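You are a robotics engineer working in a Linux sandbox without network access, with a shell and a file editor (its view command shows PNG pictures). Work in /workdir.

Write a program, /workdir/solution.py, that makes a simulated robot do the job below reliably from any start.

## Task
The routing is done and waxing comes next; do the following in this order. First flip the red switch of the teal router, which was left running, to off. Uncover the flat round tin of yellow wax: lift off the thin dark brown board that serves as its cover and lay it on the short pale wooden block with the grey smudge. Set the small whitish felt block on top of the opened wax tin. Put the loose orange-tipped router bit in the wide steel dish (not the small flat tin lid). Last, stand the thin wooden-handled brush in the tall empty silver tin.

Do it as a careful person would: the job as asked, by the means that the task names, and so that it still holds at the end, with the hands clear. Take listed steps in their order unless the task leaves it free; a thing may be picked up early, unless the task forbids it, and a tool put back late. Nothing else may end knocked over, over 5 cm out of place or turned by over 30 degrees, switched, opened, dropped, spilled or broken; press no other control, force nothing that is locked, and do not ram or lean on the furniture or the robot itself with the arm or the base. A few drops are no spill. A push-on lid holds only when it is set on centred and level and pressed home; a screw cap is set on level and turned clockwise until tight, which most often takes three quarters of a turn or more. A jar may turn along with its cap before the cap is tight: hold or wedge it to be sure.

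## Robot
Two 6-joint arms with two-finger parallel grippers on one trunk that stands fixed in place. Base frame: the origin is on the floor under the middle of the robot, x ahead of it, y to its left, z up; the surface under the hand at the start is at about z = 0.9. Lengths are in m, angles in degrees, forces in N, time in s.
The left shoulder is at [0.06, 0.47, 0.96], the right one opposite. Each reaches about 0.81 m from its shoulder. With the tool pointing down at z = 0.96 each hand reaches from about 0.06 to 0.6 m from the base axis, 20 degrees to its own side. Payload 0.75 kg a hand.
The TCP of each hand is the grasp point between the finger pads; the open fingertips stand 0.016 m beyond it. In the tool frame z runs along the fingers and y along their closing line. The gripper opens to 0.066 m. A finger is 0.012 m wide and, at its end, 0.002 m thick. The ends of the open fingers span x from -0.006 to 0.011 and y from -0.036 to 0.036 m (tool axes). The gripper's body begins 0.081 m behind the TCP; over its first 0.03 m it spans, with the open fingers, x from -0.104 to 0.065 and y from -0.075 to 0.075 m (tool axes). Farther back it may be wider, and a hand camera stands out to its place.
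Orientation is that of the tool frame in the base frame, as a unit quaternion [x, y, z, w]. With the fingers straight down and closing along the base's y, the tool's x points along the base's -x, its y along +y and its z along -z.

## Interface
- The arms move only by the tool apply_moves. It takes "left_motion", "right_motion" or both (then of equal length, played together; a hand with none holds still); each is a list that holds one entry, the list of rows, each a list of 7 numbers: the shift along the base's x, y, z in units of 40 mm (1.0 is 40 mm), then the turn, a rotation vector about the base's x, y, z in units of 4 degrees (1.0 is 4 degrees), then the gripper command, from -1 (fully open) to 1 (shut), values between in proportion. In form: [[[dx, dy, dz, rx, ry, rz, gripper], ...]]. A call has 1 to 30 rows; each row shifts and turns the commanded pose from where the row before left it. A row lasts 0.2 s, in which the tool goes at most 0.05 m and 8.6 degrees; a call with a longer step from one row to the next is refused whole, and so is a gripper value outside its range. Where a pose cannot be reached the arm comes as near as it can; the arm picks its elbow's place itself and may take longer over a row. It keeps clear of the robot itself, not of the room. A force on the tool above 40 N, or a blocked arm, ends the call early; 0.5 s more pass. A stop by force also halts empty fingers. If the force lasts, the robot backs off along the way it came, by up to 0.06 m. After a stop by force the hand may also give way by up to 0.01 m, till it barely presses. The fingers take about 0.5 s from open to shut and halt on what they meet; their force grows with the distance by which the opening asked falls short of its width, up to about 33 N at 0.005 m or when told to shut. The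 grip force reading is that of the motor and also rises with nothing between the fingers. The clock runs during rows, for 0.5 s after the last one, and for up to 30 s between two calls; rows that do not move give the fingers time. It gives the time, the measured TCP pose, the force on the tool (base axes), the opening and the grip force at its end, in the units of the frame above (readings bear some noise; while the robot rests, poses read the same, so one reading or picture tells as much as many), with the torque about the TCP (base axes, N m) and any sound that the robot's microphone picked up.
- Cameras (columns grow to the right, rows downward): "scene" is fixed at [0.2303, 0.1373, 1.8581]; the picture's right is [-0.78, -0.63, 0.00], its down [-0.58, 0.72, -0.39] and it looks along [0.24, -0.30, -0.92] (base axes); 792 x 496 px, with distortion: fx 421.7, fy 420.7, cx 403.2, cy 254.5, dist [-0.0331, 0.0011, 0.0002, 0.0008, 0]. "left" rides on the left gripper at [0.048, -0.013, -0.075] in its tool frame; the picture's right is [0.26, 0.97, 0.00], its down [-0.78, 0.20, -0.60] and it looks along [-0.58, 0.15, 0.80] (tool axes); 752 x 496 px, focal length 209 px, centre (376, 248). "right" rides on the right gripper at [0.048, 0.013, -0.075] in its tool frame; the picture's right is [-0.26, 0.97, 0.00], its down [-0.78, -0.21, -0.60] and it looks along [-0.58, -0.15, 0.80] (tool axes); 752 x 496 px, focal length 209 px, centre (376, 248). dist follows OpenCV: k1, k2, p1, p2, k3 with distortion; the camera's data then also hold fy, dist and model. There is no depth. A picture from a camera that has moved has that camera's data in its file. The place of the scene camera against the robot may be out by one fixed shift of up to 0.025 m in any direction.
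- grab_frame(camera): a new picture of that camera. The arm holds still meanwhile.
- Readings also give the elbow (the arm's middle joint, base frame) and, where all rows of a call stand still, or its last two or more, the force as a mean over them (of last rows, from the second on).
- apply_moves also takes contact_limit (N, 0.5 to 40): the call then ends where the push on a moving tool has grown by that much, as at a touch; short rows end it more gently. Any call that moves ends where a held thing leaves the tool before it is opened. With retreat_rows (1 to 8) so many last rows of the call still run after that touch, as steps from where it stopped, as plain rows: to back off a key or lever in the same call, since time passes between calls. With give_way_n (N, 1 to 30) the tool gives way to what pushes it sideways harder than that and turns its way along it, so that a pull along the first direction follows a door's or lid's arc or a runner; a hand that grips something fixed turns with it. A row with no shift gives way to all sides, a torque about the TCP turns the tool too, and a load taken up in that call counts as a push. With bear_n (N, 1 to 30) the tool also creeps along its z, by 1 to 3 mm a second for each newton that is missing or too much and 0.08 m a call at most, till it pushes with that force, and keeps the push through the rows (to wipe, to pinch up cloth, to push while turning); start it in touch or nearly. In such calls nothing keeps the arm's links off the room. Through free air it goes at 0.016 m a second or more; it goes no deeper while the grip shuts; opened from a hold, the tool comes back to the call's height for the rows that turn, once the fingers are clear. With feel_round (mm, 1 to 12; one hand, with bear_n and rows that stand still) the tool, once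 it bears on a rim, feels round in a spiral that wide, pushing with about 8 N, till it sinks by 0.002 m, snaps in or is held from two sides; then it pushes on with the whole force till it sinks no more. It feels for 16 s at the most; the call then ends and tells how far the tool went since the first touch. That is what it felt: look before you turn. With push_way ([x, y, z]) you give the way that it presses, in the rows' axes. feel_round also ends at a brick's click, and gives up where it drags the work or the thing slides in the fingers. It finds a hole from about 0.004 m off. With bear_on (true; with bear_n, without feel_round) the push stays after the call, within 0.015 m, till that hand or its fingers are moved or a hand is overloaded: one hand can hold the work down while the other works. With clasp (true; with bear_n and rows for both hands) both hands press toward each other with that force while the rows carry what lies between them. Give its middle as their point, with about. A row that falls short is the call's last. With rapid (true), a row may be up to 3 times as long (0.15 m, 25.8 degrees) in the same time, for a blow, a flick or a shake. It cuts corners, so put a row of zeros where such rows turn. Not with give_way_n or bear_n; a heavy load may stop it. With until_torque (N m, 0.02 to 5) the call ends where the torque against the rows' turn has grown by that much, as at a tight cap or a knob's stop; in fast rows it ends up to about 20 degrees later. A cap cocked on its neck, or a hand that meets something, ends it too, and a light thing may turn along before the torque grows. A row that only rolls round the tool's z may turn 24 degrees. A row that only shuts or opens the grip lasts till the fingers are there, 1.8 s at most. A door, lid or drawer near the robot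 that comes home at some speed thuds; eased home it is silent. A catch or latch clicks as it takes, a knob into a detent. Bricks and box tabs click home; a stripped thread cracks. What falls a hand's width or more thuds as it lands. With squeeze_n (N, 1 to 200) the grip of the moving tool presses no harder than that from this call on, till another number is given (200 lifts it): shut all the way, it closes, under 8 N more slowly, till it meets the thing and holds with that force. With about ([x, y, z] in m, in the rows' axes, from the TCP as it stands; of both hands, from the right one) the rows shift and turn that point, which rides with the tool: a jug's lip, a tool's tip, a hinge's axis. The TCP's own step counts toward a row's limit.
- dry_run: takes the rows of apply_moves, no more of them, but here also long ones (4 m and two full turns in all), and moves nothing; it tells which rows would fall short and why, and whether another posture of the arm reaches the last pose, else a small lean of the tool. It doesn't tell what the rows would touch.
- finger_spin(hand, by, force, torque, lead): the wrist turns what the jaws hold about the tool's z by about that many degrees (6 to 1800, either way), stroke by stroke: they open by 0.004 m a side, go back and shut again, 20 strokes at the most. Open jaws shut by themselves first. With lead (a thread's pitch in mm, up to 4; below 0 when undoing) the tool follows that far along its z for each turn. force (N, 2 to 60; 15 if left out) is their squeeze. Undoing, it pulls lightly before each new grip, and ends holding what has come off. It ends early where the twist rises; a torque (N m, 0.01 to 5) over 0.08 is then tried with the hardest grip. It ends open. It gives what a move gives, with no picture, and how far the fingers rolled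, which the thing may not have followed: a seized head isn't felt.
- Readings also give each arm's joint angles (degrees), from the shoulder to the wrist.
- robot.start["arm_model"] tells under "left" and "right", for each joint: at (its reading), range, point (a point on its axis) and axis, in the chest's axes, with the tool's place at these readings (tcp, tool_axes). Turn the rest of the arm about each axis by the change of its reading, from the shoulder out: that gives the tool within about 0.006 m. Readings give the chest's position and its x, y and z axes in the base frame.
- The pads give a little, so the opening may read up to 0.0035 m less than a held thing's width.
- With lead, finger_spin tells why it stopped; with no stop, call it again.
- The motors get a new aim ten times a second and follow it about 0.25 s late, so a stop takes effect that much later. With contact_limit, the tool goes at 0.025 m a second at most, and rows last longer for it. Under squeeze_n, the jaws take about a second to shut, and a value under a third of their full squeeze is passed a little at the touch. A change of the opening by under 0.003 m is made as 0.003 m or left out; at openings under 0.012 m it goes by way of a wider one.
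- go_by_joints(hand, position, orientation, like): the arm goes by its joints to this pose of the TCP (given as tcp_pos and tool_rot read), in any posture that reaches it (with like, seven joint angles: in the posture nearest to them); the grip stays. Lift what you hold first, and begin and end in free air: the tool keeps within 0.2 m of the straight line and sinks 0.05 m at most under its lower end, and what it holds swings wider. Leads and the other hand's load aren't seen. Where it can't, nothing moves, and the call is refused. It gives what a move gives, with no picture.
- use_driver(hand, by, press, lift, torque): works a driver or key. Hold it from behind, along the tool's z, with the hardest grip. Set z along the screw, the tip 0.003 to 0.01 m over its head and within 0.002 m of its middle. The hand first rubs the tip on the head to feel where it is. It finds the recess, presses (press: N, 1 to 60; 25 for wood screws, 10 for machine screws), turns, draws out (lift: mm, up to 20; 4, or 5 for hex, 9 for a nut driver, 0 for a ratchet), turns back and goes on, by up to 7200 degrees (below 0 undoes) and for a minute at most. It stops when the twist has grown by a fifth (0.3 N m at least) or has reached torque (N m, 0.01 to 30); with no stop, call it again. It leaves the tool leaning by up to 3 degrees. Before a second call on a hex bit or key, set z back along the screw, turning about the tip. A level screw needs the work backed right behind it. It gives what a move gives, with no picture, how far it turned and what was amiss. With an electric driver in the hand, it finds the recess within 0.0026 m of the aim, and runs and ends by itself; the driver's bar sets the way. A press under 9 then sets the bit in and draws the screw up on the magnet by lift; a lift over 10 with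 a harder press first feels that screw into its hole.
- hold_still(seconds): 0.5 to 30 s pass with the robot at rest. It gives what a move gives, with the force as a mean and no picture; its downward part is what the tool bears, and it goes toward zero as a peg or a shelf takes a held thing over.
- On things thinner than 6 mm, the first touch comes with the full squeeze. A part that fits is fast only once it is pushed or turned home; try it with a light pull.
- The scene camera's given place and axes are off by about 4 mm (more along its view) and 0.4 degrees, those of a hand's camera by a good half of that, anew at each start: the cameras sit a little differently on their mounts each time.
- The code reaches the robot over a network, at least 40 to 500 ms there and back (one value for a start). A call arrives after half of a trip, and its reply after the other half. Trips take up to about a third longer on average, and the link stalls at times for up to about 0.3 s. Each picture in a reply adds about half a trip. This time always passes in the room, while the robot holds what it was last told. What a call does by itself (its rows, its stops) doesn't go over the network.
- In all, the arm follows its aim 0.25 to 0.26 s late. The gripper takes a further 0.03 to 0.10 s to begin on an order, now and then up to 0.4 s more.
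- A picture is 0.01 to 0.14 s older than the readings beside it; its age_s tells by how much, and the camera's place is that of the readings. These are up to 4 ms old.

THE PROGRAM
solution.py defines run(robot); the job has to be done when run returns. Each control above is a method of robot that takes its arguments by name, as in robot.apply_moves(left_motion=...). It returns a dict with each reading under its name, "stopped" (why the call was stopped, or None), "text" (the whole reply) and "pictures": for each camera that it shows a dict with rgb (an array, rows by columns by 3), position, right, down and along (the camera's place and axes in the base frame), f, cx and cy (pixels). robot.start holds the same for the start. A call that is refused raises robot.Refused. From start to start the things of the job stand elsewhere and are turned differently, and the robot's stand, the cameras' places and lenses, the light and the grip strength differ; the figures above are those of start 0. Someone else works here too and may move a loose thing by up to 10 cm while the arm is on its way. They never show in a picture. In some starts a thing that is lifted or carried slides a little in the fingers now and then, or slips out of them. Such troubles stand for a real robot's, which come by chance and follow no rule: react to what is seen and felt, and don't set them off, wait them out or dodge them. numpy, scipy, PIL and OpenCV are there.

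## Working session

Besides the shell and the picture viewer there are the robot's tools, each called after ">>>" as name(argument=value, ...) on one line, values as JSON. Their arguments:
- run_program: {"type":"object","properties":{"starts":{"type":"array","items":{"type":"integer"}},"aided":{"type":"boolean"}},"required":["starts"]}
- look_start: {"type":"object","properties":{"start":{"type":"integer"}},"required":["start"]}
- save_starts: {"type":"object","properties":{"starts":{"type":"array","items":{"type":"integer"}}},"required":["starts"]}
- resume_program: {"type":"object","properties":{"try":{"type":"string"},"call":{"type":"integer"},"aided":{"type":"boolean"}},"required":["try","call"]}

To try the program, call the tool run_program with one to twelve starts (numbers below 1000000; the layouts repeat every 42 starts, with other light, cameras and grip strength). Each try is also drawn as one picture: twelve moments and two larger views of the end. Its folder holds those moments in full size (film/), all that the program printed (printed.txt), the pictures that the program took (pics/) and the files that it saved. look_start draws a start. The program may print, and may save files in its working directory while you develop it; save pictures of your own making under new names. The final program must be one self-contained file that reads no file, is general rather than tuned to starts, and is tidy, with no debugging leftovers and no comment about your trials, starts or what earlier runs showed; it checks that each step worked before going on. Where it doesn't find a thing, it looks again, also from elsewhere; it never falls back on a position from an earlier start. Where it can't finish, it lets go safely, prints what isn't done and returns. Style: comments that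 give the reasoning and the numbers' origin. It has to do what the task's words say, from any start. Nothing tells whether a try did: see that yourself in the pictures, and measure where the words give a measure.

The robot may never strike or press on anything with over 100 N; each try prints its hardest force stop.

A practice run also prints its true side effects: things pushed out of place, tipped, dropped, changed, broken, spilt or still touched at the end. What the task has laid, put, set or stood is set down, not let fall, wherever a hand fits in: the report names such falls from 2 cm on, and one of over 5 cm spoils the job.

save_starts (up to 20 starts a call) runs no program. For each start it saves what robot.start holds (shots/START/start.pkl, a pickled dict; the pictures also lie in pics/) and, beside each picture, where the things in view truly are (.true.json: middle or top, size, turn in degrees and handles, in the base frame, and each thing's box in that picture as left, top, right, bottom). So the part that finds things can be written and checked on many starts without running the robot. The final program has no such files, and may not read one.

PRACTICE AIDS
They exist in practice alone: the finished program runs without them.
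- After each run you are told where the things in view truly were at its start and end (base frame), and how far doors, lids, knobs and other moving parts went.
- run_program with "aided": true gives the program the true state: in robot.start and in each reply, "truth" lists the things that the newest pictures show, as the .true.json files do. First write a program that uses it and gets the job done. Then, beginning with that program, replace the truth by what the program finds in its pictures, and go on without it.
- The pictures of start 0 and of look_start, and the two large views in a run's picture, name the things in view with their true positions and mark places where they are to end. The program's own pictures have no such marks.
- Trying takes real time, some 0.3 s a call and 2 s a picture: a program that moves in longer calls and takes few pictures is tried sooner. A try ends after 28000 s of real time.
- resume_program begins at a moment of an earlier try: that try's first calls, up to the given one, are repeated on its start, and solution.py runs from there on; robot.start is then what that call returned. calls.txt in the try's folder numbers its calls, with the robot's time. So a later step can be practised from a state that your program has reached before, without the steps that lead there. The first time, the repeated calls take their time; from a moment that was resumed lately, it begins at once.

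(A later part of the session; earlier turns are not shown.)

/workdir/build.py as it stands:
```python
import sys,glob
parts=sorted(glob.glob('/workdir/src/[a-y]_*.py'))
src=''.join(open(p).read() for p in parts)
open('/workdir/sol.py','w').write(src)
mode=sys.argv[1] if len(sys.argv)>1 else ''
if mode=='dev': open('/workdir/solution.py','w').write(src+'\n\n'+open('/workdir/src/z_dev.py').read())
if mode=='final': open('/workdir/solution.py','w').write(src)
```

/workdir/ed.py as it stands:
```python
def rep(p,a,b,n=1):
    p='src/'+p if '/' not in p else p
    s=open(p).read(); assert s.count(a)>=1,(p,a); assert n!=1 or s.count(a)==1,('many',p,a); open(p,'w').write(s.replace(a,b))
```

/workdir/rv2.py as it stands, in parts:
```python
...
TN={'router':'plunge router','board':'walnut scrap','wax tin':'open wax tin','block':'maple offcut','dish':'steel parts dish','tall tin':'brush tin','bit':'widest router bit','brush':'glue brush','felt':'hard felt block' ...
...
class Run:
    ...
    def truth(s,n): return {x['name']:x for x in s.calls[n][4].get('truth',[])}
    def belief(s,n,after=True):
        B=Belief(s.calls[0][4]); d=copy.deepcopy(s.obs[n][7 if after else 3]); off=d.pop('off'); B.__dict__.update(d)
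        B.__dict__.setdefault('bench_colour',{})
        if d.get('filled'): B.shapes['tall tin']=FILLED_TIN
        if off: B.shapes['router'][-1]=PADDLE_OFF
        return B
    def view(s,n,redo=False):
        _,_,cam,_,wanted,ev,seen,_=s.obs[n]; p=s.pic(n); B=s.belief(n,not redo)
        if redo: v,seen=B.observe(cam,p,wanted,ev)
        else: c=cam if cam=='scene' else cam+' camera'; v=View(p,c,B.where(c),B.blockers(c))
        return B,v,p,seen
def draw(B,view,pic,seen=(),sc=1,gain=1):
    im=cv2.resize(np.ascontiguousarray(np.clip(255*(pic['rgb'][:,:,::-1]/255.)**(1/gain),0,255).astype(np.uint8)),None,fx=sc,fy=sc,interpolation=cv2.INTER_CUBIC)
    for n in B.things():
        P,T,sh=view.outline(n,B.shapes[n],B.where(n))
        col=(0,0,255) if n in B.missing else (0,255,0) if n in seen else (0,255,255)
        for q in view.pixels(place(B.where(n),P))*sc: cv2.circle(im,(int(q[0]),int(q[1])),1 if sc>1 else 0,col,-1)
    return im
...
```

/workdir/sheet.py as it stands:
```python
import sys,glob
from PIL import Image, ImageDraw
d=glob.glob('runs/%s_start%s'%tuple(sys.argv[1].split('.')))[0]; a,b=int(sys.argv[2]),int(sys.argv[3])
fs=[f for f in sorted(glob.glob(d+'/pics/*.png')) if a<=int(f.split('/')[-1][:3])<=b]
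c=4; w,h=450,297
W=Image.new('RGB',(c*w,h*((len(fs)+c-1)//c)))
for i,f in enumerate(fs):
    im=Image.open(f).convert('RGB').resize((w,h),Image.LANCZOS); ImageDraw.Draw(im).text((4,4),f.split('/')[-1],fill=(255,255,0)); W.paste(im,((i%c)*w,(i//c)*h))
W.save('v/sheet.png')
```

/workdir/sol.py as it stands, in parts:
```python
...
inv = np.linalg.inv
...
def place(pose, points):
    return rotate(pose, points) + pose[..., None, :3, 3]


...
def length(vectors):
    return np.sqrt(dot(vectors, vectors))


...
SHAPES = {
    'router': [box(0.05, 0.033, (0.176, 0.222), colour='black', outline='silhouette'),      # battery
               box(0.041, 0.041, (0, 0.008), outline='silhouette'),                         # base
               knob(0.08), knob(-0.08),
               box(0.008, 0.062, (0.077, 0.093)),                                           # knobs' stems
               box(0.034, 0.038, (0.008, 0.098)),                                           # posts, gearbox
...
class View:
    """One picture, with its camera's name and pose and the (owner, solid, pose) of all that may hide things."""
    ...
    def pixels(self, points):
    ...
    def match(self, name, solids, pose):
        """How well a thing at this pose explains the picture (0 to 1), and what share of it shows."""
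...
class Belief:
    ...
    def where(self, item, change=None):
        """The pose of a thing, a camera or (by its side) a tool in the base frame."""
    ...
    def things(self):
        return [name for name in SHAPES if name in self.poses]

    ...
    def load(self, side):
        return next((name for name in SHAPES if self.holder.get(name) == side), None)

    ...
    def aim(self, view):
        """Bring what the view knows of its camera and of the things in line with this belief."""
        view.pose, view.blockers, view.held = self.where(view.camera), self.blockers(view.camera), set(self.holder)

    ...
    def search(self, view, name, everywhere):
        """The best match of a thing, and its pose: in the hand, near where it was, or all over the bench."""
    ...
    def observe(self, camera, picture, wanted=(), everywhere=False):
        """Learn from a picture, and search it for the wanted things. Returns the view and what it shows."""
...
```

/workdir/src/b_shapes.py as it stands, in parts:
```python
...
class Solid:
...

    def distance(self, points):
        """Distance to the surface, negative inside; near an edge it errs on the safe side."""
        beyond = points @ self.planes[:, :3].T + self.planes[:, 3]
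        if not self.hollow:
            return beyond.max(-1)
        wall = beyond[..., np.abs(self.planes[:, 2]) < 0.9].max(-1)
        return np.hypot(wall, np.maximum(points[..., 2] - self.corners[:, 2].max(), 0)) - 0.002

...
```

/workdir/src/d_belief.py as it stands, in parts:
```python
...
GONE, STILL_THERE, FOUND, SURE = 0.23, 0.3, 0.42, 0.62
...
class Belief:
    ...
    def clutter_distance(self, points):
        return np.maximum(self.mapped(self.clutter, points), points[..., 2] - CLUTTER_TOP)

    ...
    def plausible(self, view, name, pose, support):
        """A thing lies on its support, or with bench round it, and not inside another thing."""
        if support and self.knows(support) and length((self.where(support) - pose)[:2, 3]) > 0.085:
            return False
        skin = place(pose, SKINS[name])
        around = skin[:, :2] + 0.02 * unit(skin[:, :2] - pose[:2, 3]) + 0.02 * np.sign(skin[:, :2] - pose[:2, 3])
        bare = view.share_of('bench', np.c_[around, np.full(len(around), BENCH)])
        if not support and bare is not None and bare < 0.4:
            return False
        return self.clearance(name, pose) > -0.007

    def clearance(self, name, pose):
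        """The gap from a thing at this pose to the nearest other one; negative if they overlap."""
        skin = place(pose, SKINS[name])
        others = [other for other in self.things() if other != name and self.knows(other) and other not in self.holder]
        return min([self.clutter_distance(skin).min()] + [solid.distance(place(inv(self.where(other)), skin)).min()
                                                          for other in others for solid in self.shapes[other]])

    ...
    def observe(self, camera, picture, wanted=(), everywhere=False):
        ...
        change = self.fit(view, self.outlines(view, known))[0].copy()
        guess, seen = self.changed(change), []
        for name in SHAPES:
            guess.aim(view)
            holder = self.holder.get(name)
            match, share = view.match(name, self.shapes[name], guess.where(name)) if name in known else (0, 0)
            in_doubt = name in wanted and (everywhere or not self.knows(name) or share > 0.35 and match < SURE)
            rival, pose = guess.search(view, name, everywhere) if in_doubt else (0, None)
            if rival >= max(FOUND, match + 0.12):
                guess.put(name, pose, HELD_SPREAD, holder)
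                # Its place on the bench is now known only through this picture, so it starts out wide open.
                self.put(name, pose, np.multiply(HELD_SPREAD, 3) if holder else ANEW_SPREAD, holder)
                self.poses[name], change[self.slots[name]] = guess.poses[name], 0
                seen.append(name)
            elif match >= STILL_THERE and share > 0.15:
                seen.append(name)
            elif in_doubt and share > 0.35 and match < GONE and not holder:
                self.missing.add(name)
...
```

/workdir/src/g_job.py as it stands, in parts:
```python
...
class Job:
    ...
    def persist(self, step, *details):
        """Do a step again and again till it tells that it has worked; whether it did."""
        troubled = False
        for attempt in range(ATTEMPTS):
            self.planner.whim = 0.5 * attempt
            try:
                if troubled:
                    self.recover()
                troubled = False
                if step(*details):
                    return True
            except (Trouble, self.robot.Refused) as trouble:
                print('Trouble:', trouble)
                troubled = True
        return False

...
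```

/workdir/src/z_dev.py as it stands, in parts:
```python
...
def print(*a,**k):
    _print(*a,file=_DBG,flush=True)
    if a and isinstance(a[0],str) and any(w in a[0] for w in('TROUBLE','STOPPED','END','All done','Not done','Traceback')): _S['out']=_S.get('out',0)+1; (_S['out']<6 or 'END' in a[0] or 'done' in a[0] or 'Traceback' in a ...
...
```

```bash
cd /workdir && export OMP_NUM_THREADS=1 && cat > rp.py <<'EOF'
import sys
from rv2 import *
R=Run('020.215'); B=R.belief(111); d='runs/019_start215/pics/'
ims=[]
for f,w in [('138_right',('brush',)),('141_right',('tall tin','brush')),('143_right',('tall tin','brush')),('146_right',('tall tin','brush')),('147_scene',('tall tin',)),('149_right',('tall tin','brush')),('150_scene',('tall tin',))]:
    p=json.load(open(d+f+'.json')); p['rgb']=np.array(Image.open(d+f+'.png').convert('RGB'))
    v,seen=B.observe(f[4:],p,w)
    print(f,seen,B.missing,[(n,np.round(B.where(n)[:3,3],3),np.round(v.match(n,B.shapes[n],B.where(n)),2)) for n in('tall tin','brush')])
    if f[:3] in('146','147','149','150'):
        im=draw(B,v,p,seen,2,1.3); c=np.clip(v.pixels(np.array([[.533,-.226,.96]]))[0]*2,300,v.size*2-300).astype(int); ims.append(im[c[1]-300:c[1]+300,c[0]-300:c[0]+300])
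cv2.imwrite('v/a.png',np.vstack([np.hstack(ims[:2]),np.hstack(ims[2:])]))
EOF
python3 rp.py
```

```text
138_right ['dish', 'brush'] set() [('tall tin', array([ 0.53, -0.23,  0.94]), array([0., 0.])), ('brush', array([ 0.36, -0.1 ,  0.97]), array([0.6 , 0.52]))]
141_right ['router', 'board', 'tall tin', 'brush'] set() [('tall tin', array([ 0.53, -0.23,  0.94]), array([0.69, 0.27])), ('brush', array([ 0.53, -0.24,  1.09]), array([0.65, 0.52]))]
143_right ['router', 'board', 'block', 'tall tin', 'brush'] set() [('tall tin', array([ 0.53, -0.23,  0.94]), array([0.66, 0.28])), ('brush', array([ 0.53, -0.24,  1.1 ]), array([0.62, 0.51]))]
146_right ['router', 'brush'] set() [('tall tin', array([ 0.53, -0.23,  0.94]), array([0.29, 0.08])), ('brush', array([ 0.54, -0.23,  1.  ]), array([0.58, 0.51]))]
147_scene ['router', 'board', 'wax tin', 'block', 'dish', 'tall tin', 'brush'] set() [('tall tin', array([ 0.4 , -0.37,  0.94]), array([0.63, 0.73])), ('brush', array([ 0.54, -0.23,  1.  ]), array([0.51, 0.95]))]
149_right ['router', 'board', 'block', 'brush'] set() [('tall tin', array([ 0.4 , -0.37,  0.94]), array([0., 0.])), ('brush', array([ 0.53, -0.23,  1.09]), array([0.66, 0.51]))]
150_scene ['router', 'board', 'wax tin', 'block', 'dish', 'tall tin', 'brush'] set() [('tall tin', array([ 0.4 , -0.37,  0.94]), array([0.59, 0.73])), ('brush', array([ 0.54, -0.23,  1.09]), array([0.57, 0.95]))]
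```

View /workdir/v/a.png

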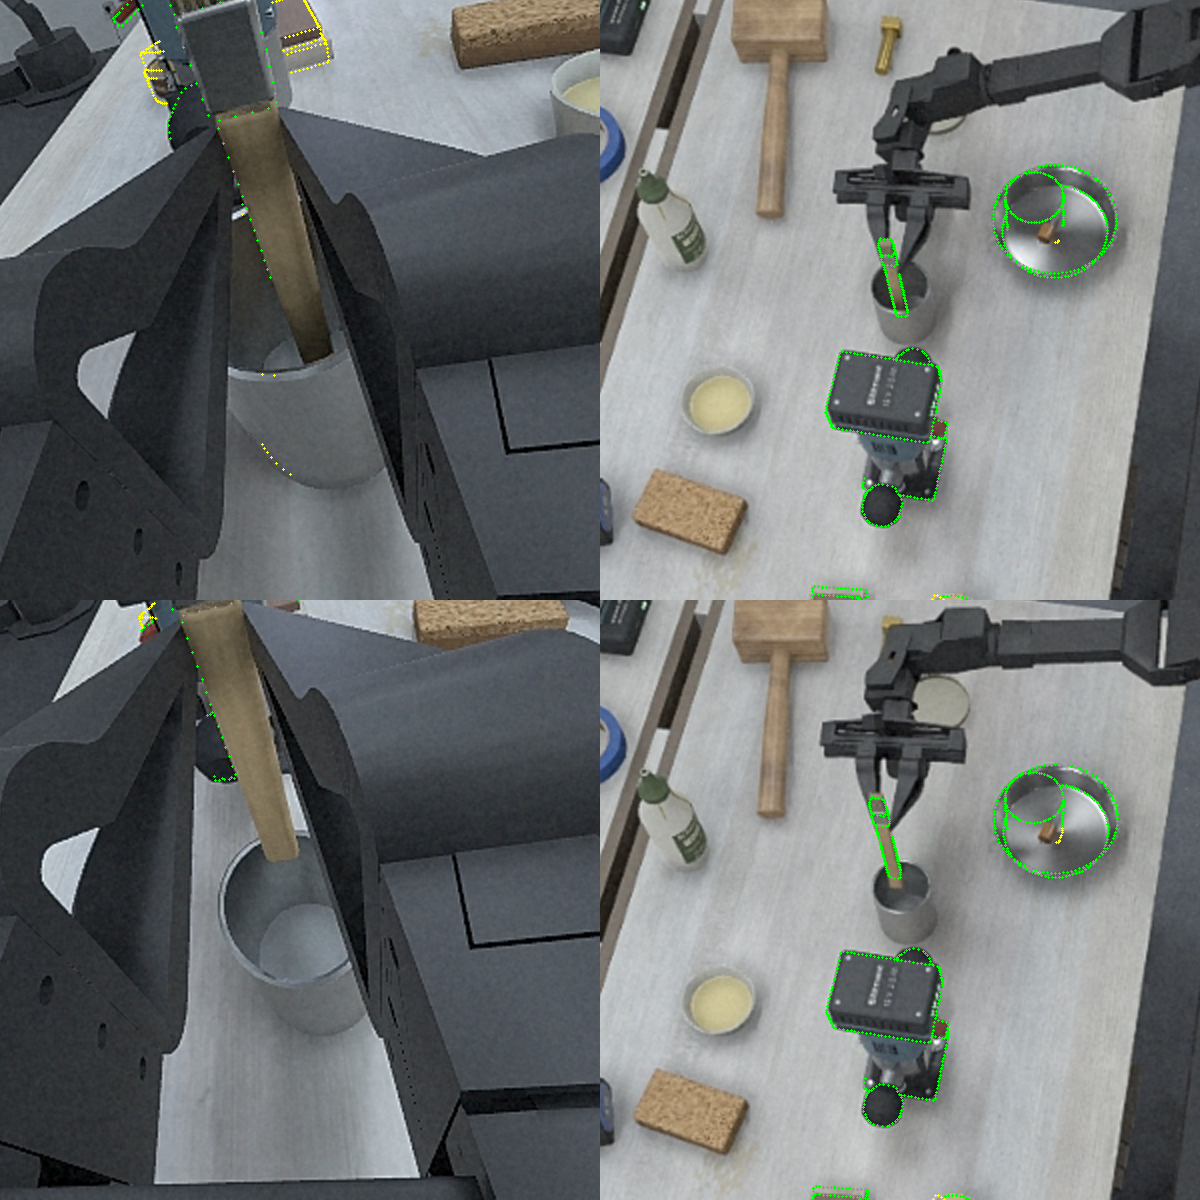

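```bash
cd /workdir && export OMP_NUM_THREADS=1 && cat > rl.py <<'EOF'
import sys
from rv2 import *
for d in sorted(sum([glob.glob(g) for g in sys.argv[1:]],[])):
    try: R=Run(d)
    except Exception: continue
    for n,e in R.obs.items():
        b,a=e[3],e[7]
        for name in SHAPES:
            if name in b['poses'] and name not in b['missing'] and name not in b['holder'] and name not in a['holder']:
                mv=length((a['poses'][name]-b['poses'][name])[:2,3])
                if mv>.02:
                    try: B,v,p,seen=R.view(n)
                    except Exception as x: continue
                    new=v.match(name,B.shapes[name],B.where(name)); pose=B.where(name); B.poses[name]=b['poses'][name]; B.aim(v); old=v.match(name,B.shapes[name],B.where(name))
                    t=R.truth(n).get(TN[name]); err=length((pose[:3,3]-t['centre'])[:2])*1e3 if t else -1
                    if name=='brush' and pose[2,0]>.9: continue
                    if old[0]>.22 or not 0<=err<15: print(d[5:],n,e[2],name,'H' if name in b['handled'] else '','load' if any(k in SHAPES for k in b['holder']) else '','mv %.0f old %.2f/%.1f new %.2f/%.1f err %.0f'%(mv*1e3,*old,*new,err))
EOF
(python3 rl.py 'runs/01[0-4]_start*' > o1.txt 2>&1 & python3 rl.py 'runs/01[5-7]_start*' 'runs/020*' > o2.txt 2>&1; wait); cat o1.txt o2.txt | cut -c1-120 | tail -70
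```

```text
011_start13 130 scene bit H  mv 26 old 0.61/1.0 new 0.77/0.9 err 27
012_start11 122 scene bit H  mv 20 old 0.59/0.9 new 0.79/1.0 err 19
012_start12 5 left tall tin   mv 27 old 0.42/0.2 new 0.00/0.0 err 4
012_start16 98 scene bit H  mv 21 old 0.42/1.0 new 0.67/1.0 err 17
012_start17 5 left felt   mv 25 old 0.08/1.0 new 0.22/1.0 err 250
012_start19 107 right brush   mv 98 old 0.13/1.0 new 0.89/0.3 err 47
012_start19 110 scene brush   mv 49 old 0.49/1.0 new 0.77/1.0 err 2
013_start23 127 right brush H  mv 82 old 0.08/1.0 new 0.67/0.4 err 19
013_start23 130 scene brush H  mv 26 old 0.40/1.0 new 0.80/1.0 err 8
015_start35 132 right bit H  mv 26 old 0.36/1.0 new 0.63/1.0 err 20
015_start35 173 right brush H  mv 32 old 0.39/1.0 new 0.66/1.0 err 5
015_start37 5 left brush   mv 42 old 0.20/1.0 new 0.77/1.0 err 16
015_start38 192 right brush H  mv 30 old 0.01/0.4 new 0.90/0.6 err 30
015_start38 194 right brush H  mv 42 old 0.23/1.0 new 0.78/0.5 err 36
015_start38 212 right brush H  mv 30 old 0.01/0.4 new 0.85/0.6 err 42
015_start38 214 right brush H  mv 52 old 0.30/0.8 new 0.80/0.6 err 14
015_start38 216 right brush H  mv 47 old 0.17/1.0 new 0.86/0.5 err 33
015_start38 218 right brush H  mv 27 old 0.01/0.5 new 0.79/0.7 err 17
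015_start38 220 right brush H  mv 31 old 0.24/0.9 new 0.60/1.0 err 15
015_start39 56 scene block  load mv 23 old 0.27/0.4 new 0.54/0.4 err 31
015_start39 62 scene block  load mv 26 old 0.28/0.5 new 0.60/0.3 err 36
015_start39 73 scene block   mv 22 old 0.24/0.8 new 0.63/0.6 err 9
016_start42 5 left block   mv 24 old 0.23/1.0 new 0.76/1.0 err 9
016_start43 5 left router   mv 27 old 0.45/0.2 new 0.74/0.2 err 12
016_start43 5 left block   mv 27 old 0.42/0.5 new 0.80/0.6 err 16
016_start44 5 left block   mv 22 old 0.24/1.0 new 0.75/1.0 err 5
017_start100 5 left block   mv 29 old 0.57/0.7 new 0.85/0.8 err 7
017_start100 5 left dish   mv 26 old 0.31/0.2 new 0.68/0.2 err 7
017_start103 5 left router   mv 25 old 0.38/0.6 new 0.65/0.6 err 4
017_start103 5 left block   mv 27 old 0.37/0.6 new 0.82/0.6 err 6
017_start84 5 left felt   mv 23 old 0.23/0.5 new 0.42/0.5 err 14
017_start90 5 left board   mv 25 old 0.26/1.0 new 0.87/1.0 err 7
017_start90 5 left block   mv 24 old 0.34/0.9 new 0.75/1.0 err 7
017_start90 5 left brush   mv 23 old 0.76/0.5 new 0.73/0.7 err 2
017_start99 5 left router   mv 21 old 0.28/0.1 new 0.74/0.1 err 8
017_start99 5 left block   mv 22 old 0.33/1.0 new 0.70/1.0 err 11
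020_start215 99 right bit H  mv 23 old 0.32/1.0 new 0.51/1.0 err 19
020_start215 101 scene bit H  mv 26 old 0.24/0.8 new 0.56/1.0 err 23
```

```bash
cd /workdir && sed -i 's/c=4; w,h=450,297/c=4; w,h=376,248/' sheet.py && python3 sheet.py 019.215 199 240
```

```text
(no output)
```

View /workdir/v/sheet.png

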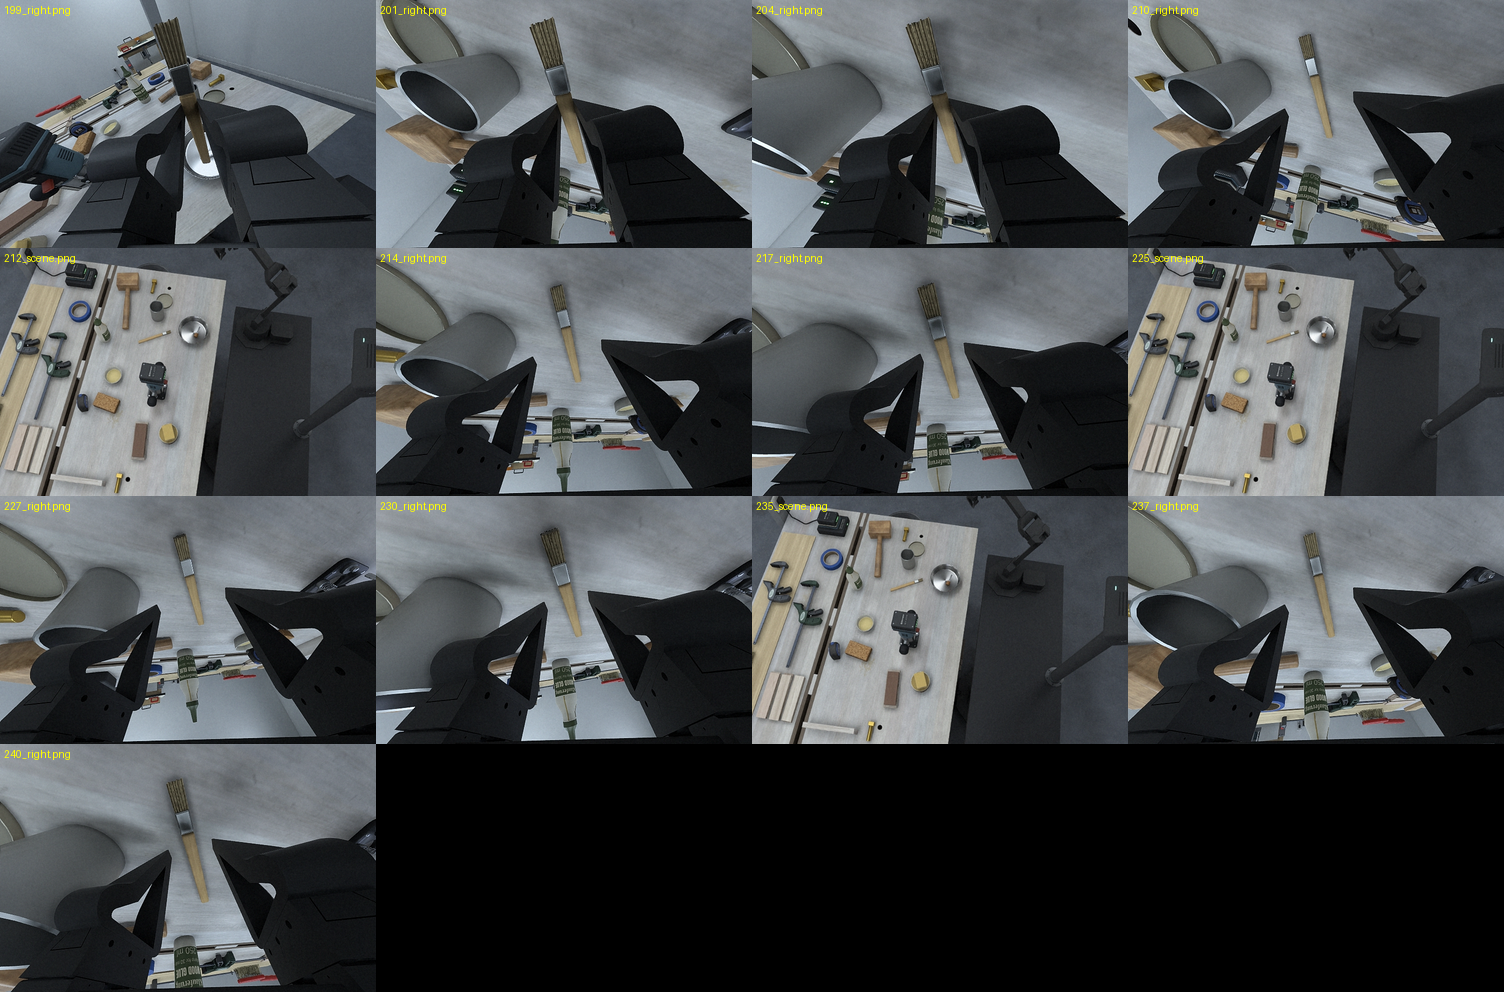

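```bash
cd /workdir && export OMP_NUM_THREADS=1 && cp -r src src_bak3 && python3 - <<'EOF'
from ed import rep
rep('b_shapes.py','''    def distance(self, points):
        """Distance to the surface, negative inside; near an edge it errs on the safe side."""
        beyond = points @ self.planes[:, :3].T + self.planes[:, 3]
        if not self.hollow:''','''    def distance(self, points, filled=False):
        """Distance to the surface (of a cup as if filled, if so asked), negative inside; too small near an edge."""
        beyond = points @ self.planes[:, :3].T + self.planes[:, 3]
        if filled or not self.hollow:''')
rep('d_belief.py','''        return self.clearance(name, pose) > -0.007

    def clearance(self, name, pose):''','''        # The dish's bright rims would pass for the edges of any round thing, so only the bit is looked for in it.
        return self.clearance(name, pose, filled=support != 'dish') > -0.007

    def clearance(self, name, pose, filled=False):''')
rep('d_belief.py','''        return min([self.clutter_distance(skin).min()] + [solid.distance(place(inv(self.where(other)), skin)).min()
                                                          for other in others for solid in self.shapes[other]])''','''        return min([solid.distance(place(inv(self.where(other)), skin), filled).min()
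                    for other in others for solid in self.shapes[other]] + [self.clutter_distance(skin).min()])''')
rep('d_belief.py','''            if rival >= max(FOUND, match + 0.12):
''','''            # A thing that has been moved right away leaves bare bench, which matches far worse than it does.
            away = match > 0 and rival > 0 and length((pose - guess.where(name))[:3, 3]) > 0.06
            if rival >= max(FOUND, match + 0.12, 2 * match * away):
''')
EOF
python3 build.py && python3 rp.py
```

```text
138_right ['dish', 'brush'] set() [('tall tin', array([ 0.53, -0.23,  0.94]), array([0., 0.])), ('brush', array([ 0.36, -0.1 ,  0.97]), array([0.6 , 0.52]))]
141_right ['router', 'board', 'tall tin', 'brush'] set() [('tall tin', array([ 0.53, -0.23,  0.94]), array([0.69, 0.27])), ('brush', array([ 0.53, -0.24,  1.09]), array([0.65, 0.52]))]
143_right ['router', 'board', 'block', 'tall tin', 'brush'] set() [('tall tin', array([ 0.53, -0.23,  0.94]), array([0.66, 0.28])), ('brush', array([ 0.53, -0.24,  1.1 ]), array([0.62, 0.51]))]
146_right ['router', 'brush'] set() [('tall tin', array([ 0.53, -0.23,  0.94]), array([0.29, 0.08])), ('brush', array([ 0.54, -0.23,  1.  ]), array([0.58, 0.51]))]
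147_scene ['router', 'board', 'wax tin', 'block', 'dish', 'tall tin', 'bit', 'brush'] set() [('tall tin', array([ 0.53, -0.23,  0.94]), array([0.46, 0.93])), ('brush', array([ 0.54, -0.23,  1.  ]), array([0.51, 0.86]))]
149_right ['router', 'board', 'block', 'tall tin', 'brush'] set() [('tall tin', array([ 0.53, -0.23,  0.94]), array([0.7 , 0.24])), ('brush', array([ 0.53, -0.23,  1.09]), array([0.65, 0.52]))]
150_scene ['router', 'board', 'wax tin', 'block', 'dish', 'tall tin', 'bit', 'brush'] set() [('tall tin', array([ 0.53, -0.23,  0.94]), array([0.7 , 0.97])), ('brush', array([ 0.53, -0.23,  1.09]), array([0.65, 0.95]))]
```

```bash
cd /workdir && export OMP_NUM_THREADS=1 && cat > la.py <<'EOF'
import sys
from rv2 import *
import sol
_c=View.candidates; T={}
def cand(v,name,*a,**k): return [p for p in _c(v,name,*a,count=5) if length((p[:3,3]-T[name])[:2])>.06][:4]
View.candidates=cand
rng=np.random.default_rng(0)
for d in sorted(sum([glob.glob(g) for g in sys.argv[2:]],[])):
    try: R=Run(d)
    except Exception: continue
    if sys.argv[1]=='scene': ns=[n for n,e in R.obs.items() if e[2]=='scene' and n>20]; ns=[n for n in ns if any(k in SHAPES for k in R.obs[n][3]['holder'])]+list(rng.choice(ns,2,replace=False))
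    else: ns=[n for n,e in R.obs.items() if e[2]!='scene' and len(e[4]) in(1,2) and n>20]; ns=list(rng.choice(ns,12,replace=False))
    for n in ns:
        B,v,p,seen=R.view(n); B.aim(v)
        for name in (SHAPES if sys.argv[1]=='scene' else R.obs[n][4][:1]):
            if name in B.holder or name=='router': continue
            T[name]=B.where(name)[:3,3]; B.missing.add(name)
            m,pose=B.search(v,name,True); B.missing.discard(name)
            if m>.36 and length((pose[:3,3]-T[name])[:2])>.05:
                near=min(B.things(),key=lambda o:length((B.where(o)-pose)[:2,3]))
                print(d[5:],n,v.camera,name,'H' if name in B.handled else '','%.2f'%m,np.round((pose-B.where('router'))[:3,3],2),'dist %.2f'%length((pose[:3,3]-T[name])[:2]),near,'%.2f'%length((B.where(near)-pose)[:2,3]),flush=True)
EOF
(timeout 560 python3 la.py scene 'runs/01[67]_start*' > o1.txt 2>&1 & timeout 560 python3 la.py hand 'runs/01[367]_start*' > o2.txt 2>&1; wait); wc -l o1.txt o2.txt; cat o1.txt o2.txt | cut -c1-120 | head -60
```

```text
  123 o1.txt
   16 o2.txt
  139 total
016_start42 167 scene wax tin  0.42 [ 0.21 -0.02  0.01] dist 0.37 brush 0.18
016_start42 167 scene block  0.53 [-0.23  0.05  0.01] dist 0.38 felt 0.19
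016_start42 171 scene board H 0.39 [ 0.24 -0.35  0.01] dist 0.60 brush 0.17
016_start42 171 scene wax tin  0.42 [ 0.21 -0.02  0.01] dist 0.37 brush 0.18
016_start42 171 scene block  0.52 [-0.23  0.08  0.01] dist 0.37 felt 0.17
016_start42 180 scene wax tin  0.42 [ 0.21 -0.02  0.01] dist 0.37 tall tin 0.18
016_start42 180 scene block  0.36 [-0.23  0.06  0.01] dist 0.38 felt 0.19
016_start42 180 scene tall tin  0.38 [ 0.2  -0.02  0.04] dist 0.18 tall tin 0.18
016_start42 171 scene board H 0.39 [ 0.24 -0.35  0.01] dist 0.60 brush 0.17
016_start42 171 scene wax tin  0.42 [ 0.21 -0.02  0.01] dist 0.37 brush 0.18
016_start42 171 scene block  0.52 [-0.23  0.08  0.01] dist 0.37 felt 0.17
016_start43 167 scene board H 0.39 [ 0.24 -0.35  0.01] dist 0.67 brush 0.15
016_start43 167 scene wax tin  0.49 [ 0.22 -0.03  0.01] dist 0.39 router 0.22
016_start43 167 scene block  0.51 [-0.22  0.08  0.01] dist 0.45 felt 0.17
016_start43 167 scene felt H 0.43 [-0.24 -0.47  0.02] dist 0.68 dish 0.24
016_start43 170 scene board H 0.37 [ 0.24 -0.35  0.01] dist 0.67 brush 0.15
016_start43 170 scene wax tin  0.48 [ 0.22 -0.02  0.01] dist 0.38 router 0.22
016_start43 170 scene block  0.51 [-0.22  0.08  0.01] dist 0.45 felt 0.17
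016_start43 170 scene felt H 0.46 [-0.24 -0.48  0.03] dist 0.68 dish 0.24
016_start43 174 scene board H 0.42 [ 0.24 -0.35  0.01] dist 0.67 brush 0.16
016_start43 174 scene wax tin  0.48 [ 0.22 -0.02  0.01] dist 0.38 router 0.22
016_start43 174 scene block  0.52 [-0.23  0.08  0.01] dist 0.45 felt 0.17
016_start43 174 scene felt H 0.50 [-0.24 -0.52  0.02] dist 0.72 dish 0.28
016_start43 137 scene board H 0.44 [ 0.24 -0.35  0.01] dist 0.67 tall tin 0.16
016_start43 137 scene wax tin  0.49 [ 0.22 -0.03  0.01] dist 0.39 router 0.22
016_start43 137 scene block  0.52 [-0.23  0.17  0.01] dist 0.41 wax tin 0.13
016_start43 109 scene board H 0.44 [ 0.24 -0.35  0.  ] dist 0.66 tall tin 0.16
016_start43 109 scene wax tin  0.46 [ 0.22 -0.02  0.01] dist 0.38 router 0.22
016_start43 109 scene block  0.51 [-0.22 -0.4   0.01] dist 0.81 dish 0.17
016_start43 109 scene felt H 0.46 [-0.24 -0.48  0.03] dist 0.69 dish 0.25
016_start44 122 scene wax tin  0.52 [ 0.22 -0.03  0.01] dist 0.38 brush 0.14
016_start44 122 scene block  0.47 [-0.22  0.05  0.01] dist 0.36 wax tin 0.20
016_start44 122 scene bit H 0.36 [-0.12  0.21  0.01] dist 0.48 felt 0.03
016_start44 125 scene wax tin  0.52 [ 0.22 -0.03  0.01] dist 0.38 tall tin 0.14
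016_start44 125 scene block  0.46 [-0.22  0.05  0.01] dist 0.36 wax tin 0.19
016_start44 129 scene board H 0.38 [ 0.24 -0.35  0.01] dist 0.66 tall tin 0.20
016_start44 129 scene wax tin  0.51 [ 0.22 -0.03  0.01] dist 0.38 brush 0.14
016_start44 129 scene block  0.48 [-0.22 -0.29  0.01] dist 0.63 dish 0.12
016_start44 141 scene board H 0.38 [ 0.24 -0.35  0.01] dist 0.66 tall tin 0.19
016_start44 141 scene wax tin  0.52 [ 0.22 -0.03  0.01] dist 0.37 tall tin 0.14
016_start44 141 scene block  0.46 [-0.22  0.05  0.01] dist 0.36 wax tin 0.19
016_start44 37 scene wax tin  0.51 [ 0.22 -0.03  0.01] dist 0.38 tall tin 0.14
016_start44 37 scene block  0.47 [-0.22  0.03  0.01] dist 0.37 brush 0.06
016_start45 130 scene board H 0.36 [ 0.24 -0.35  0.01] dist 0.65 tall tin 0.25
016_start45 130 scene wax tin  0.39 [ 0.21 -0.02  0.01] dist 0.37 brush 0.18
016_start45 135 scene board H 0.38 [ 0.24 -0.35  0.01] dist 0.65 tall tin 0.25
016_start45 135 scene wax tin  0.40 [ 0.22 -0.02  0.01] dist 0.37 brush 0.19
016_start45 143 scene wax tin  0.39 [ 0.21 -0.02  0.01] dist 0.37 tall tin 0.19
016_start45 142 scene wax tin  0.39 [ 0.21 -0.02  0.01] dist 0.37 tall tin 0.19
016_start46 125 scene board H 0.36 [ 0.24 -0.35  0.01] dist 0.55 tall tin 0.16
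016_start46 125 scene wax tin  0.45 [ 0.22 -0.02  0.01] dist 0.38 router 0.22
016_start46 125 scene block  0.38 [-0.22  0.08  0.01] dist 0.27 felt 0.17
016_start46 125 scene bit H 0.42 [-0.25  0.32  0.01] dist 0.67 wax tin 0.21
016_start46 129 scene board H 0.37 [ 0.24 -0.35  0.01] dist 0.55 tall tin 0.16
016_start46 129 scene wax tin  0.46 [ 0.22 -0.02  0.01] dist 0.38 router 0.22
016_start46 129 scene block  0.38 [-0.22  0.05  0.01] dist 0.28 felt 0.19
016_start46 125 scene board H 0.36 [ 0.24 -0.35  0.01] dist 0.55 tall tin 0.16
016_start46 125 scene wax tin  0.45 [ 0.22 -0.02  0.01] dist 0.38 router 0.22
016_start46 125 scene block  0.38 [-0.22  0.08  0.01] dist 0.27 felt 0.17
016_start46 125 scene bit H 0.42 [-0.25  0.32  0.01] dist 0.67 wax tin 0.21
```

```bash
cd /workdir && echo "-- scene, near"; awk '{for(i=1;i<=NF;i++) if($i=="dist" && $(i+1)<0.22) print}' o1.txt | sort -u | cut -c1-110 | head -24; echo "-- hand"; cut -c1-120 o2.txt; tail -1 o1.txt
```

```text
-- scene, near
016_start42 180 scene tall tin  0.38 [ 0.2  -0.02  0.04] dist 0.18 tall tin 0.18
016_start47 137 scene tall tin  0.36 [ 0.19 -0.04  0.04] dist 0.21 router 0.20
016_start53 128 scene felt H 0.39 [0.1  0.2  0.01] dist 0.19 board 0.06
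016_start53 136 scene felt H 0.40 [0.1  0.2  0.01] dist 0.19 board 0.06
016_start53 147 scene felt H 0.44 [0.1  0.2  0.01] dist 0.19 board 0.06
016_start55 166 scene tall tin  0.37 [ 0.07 -0.23  0.04] dist 0.06 tall tin 0.06
016_start55 174 scene tall tin  0.39 [ 0.07 -0.23  0.04] dist 0.06 tall tin 0.06
-- hand
013_start17 22 right camera felt  0.43 [0.06 0.26 0.01] dist 0.18 block 0.06
013_start24 42 left camera block  0.38 [0.25 0.44 0.01] dist 0.25 board 0.25
013_start24 49 left camera block  0.36 [0.25 0.44 0.01] dist 0.25 board 0.25
013_start27 98 right camera bit H 0.44 [ 0.06 -0.51  0.01] dist 0.29 tall tin 0.24
013_start29 38 left camera block  0.46 [0.11 0.22 0.01] dist 0.07 block 0.07
016_start44 48 left camera block  0.40 [-0.19  0.02  0.01] dist 0.35 brush 0.02
016_start45 51 left camera felt  0.39 [0.04 0.23 0.01] dist 0.23 board 0.05
016_start55 139 right camera brush  0.57 [-0.02 -0.06  0.  ] dist 0.43 router 0.06
016_start60 41 left camera block  0.45 [0.28 0.47 0.01] dist 0.27 block 0.27
017_start103 81 left camera felt H 0.51 [-0.23  0.23  0.02] dist 0.06 felt 0.06
017_start94 101 right camera brush  0.43 [-0.26 -0.26  0.  ] dist 0.14 brush 0.14
017_start94 38 left camera block  0.54 [-0.08 -0.22  0.01] dist 0.38 dish 0.11
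017_start97 46 left camera block  0.38 [-0.18  0.08  0.01] dist 0.24 felt 0.08
017_start97 44 left camera block  0.40 [-0.21 -0.04  0.01] dist 0.30 felt 0.05
017_start98 129 right camera brush H 0.38 [ 0.1  -0.06  0.  ] dist 0.22 router 0.11
017_start98 45 left camera block  0.37 [-0.18  0.17  0.01] dist 0.21 wax tin 0.09
016_start60 161 scene wax tin  0.43 [ 0.22 -0.02  0.01] dist 0.42 tall tin 0.18
```

```bash
cd /workdir && ./d 017.96 10 36 | cut -c1-150; ./d 017.86 56 72 | cut -c1-150; grep -h -A3 "flip" runs/01[67]_start*/dbg.txt | grep reach | awk '{print $5}' | sort -n | tail -5 | tr '\n' ' '
```

```text
 10 t35 look scene 0.4s  router 0.65/1.0 mv2 e board 0.89/1.0 mv1 e[-9  1  0] wax tin 0.66/0.6 mv1 e[-9  0  0] dish 0.84/1.0 mv1 e[ 0 -8  0] brush 0.7
 10 flip  right cost 0.3 az 1 tilt 70 q [ 63  37  59 -70  62  -4] into None leg [ -4   0 -26] 0.0s
 12 t41 look right 0.2s  router 0.50/0.8 mv3 e[-7 -2  2] 
 12 flip  right cost 0.5 az 0 tilt 70 q [ 63  38  57 -70  63  -5] into None leg [ -4   0 -26] 0.0s
 13   shut 0.0
 15   reach x2 miss 4.5 [-0.7 -0.3 -4.1] F [1.0, 3.0, 5.8]
 16 t47 look right 0.2s  router 0.50/0.7 mv1 e[-6 -3  2] 
 19   reach x3 miss 7.5 [1.2 0.5 6.6] F [3.2, 6.3, -4.5]
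 19 TROUBLE the fingertips did not get over the switch
 20   reach x1 miss 6.2 [ 0.6 -0.8 -5.6] F [10.2, 21.7, 0.5]
 21 flip  left cost 0.6 az 0 tilt 70 q [  64   37   59  -70   63 -153] into None leg [ -4   0 -26] 0.0s
 25 t73 look left 0.3s  router 0.62/0.9 mv3 e[-4 -2  2] 
 25 flip  left cost 0.7 az 0 tilt 70 q [  64   38   59  -71   63 -153] into None leg [ -4   0 -26] 0.0s
 26   shut 0.0
 27   reach x1 miss 1.8 [-1.5  0.5 -0. ] F [-10.8, 21.5, -2.5]
 28 t77 look left 0.2s  router 0.51/0.6 mv1 e[-4 -1  2] 
 29   reach x1 miss 1.2 [0.5 0.1 0.8] F [-12.2, 22.3, -3.4]
 30   reach x1 miss 5.5 [-0.7 -0.9  4.6] F [2.0, -7.5, 8.4]
 33   reach x1 miss 6.1 [ 1.5  2.1 -3.6] F [9.1, -22.8, 0.1]
 35 t87 look left 0.3s  router 0.60/0.9 mv0 e[-5 -2  3] 
 56 t127 look scene 1.0s  felt?! 0.50/0.6 mv0 e[  4 194   0] 
 58 t132 look left 1.0s  felt?! 0.46/0.7 mv0 e[  4 194   0] 
 61 t142 look right 1.0s  felt?! 0.00/0.0 mv0 e[  4 194   0] 
 64 t152 look left 1.0s  felt 0.43/1.0 mv233 e[ 5 16  0] 
 64 TROUBLE no hand can get at the felt
 66 t159 look scene 0.5s  felt 0.65/0.7 mv86 e[0 2 0] 
 66 pick felt left cost 3.3 az -55 tilt 32 q [ 35  38  64  14  48 -27] into wax tin leg [39 31 16] 0.6s
 68 t166 look left 0.2s  felt 0.66/1.0 mv4 e[0 2 0] 
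 68 pick felt left cost 3.0 az -51 tilt 32 q [ 36  38  66  11  46 -21] into wax tin leg [39 31 16] 0.2s
 69   reach x1 miss 1.4 [-0.5  0.4  0.8] F [-14.7, 12.6, -1.2]
 70 t169 look left 0.4s  felt 0.57/1.0 mv3 e[1 1 0] 
 71   reach x1 miss 1.3 [ 0.3 -0.6  0.4] F [-17.8, 13.2, -1.0]
 72   shut 47.5
2.8 2.9 3.0 3.3 4.5 
```

```bash
cd /workdir && export OMP_NUM_THREADS=1 && python3 - <<'EOF'
from ed import rep
rep('g_job.py','''            except (Trouble, self.robot.Refused) as trouble:
''','''            except (Trouble, self.robot.Refused, np.linalg.LinAlgError) as trouble:
''')
EOF
python3 build.py dev && awk 'length>120' src/[a-g]*.py | wc -l
```

```text
0
```

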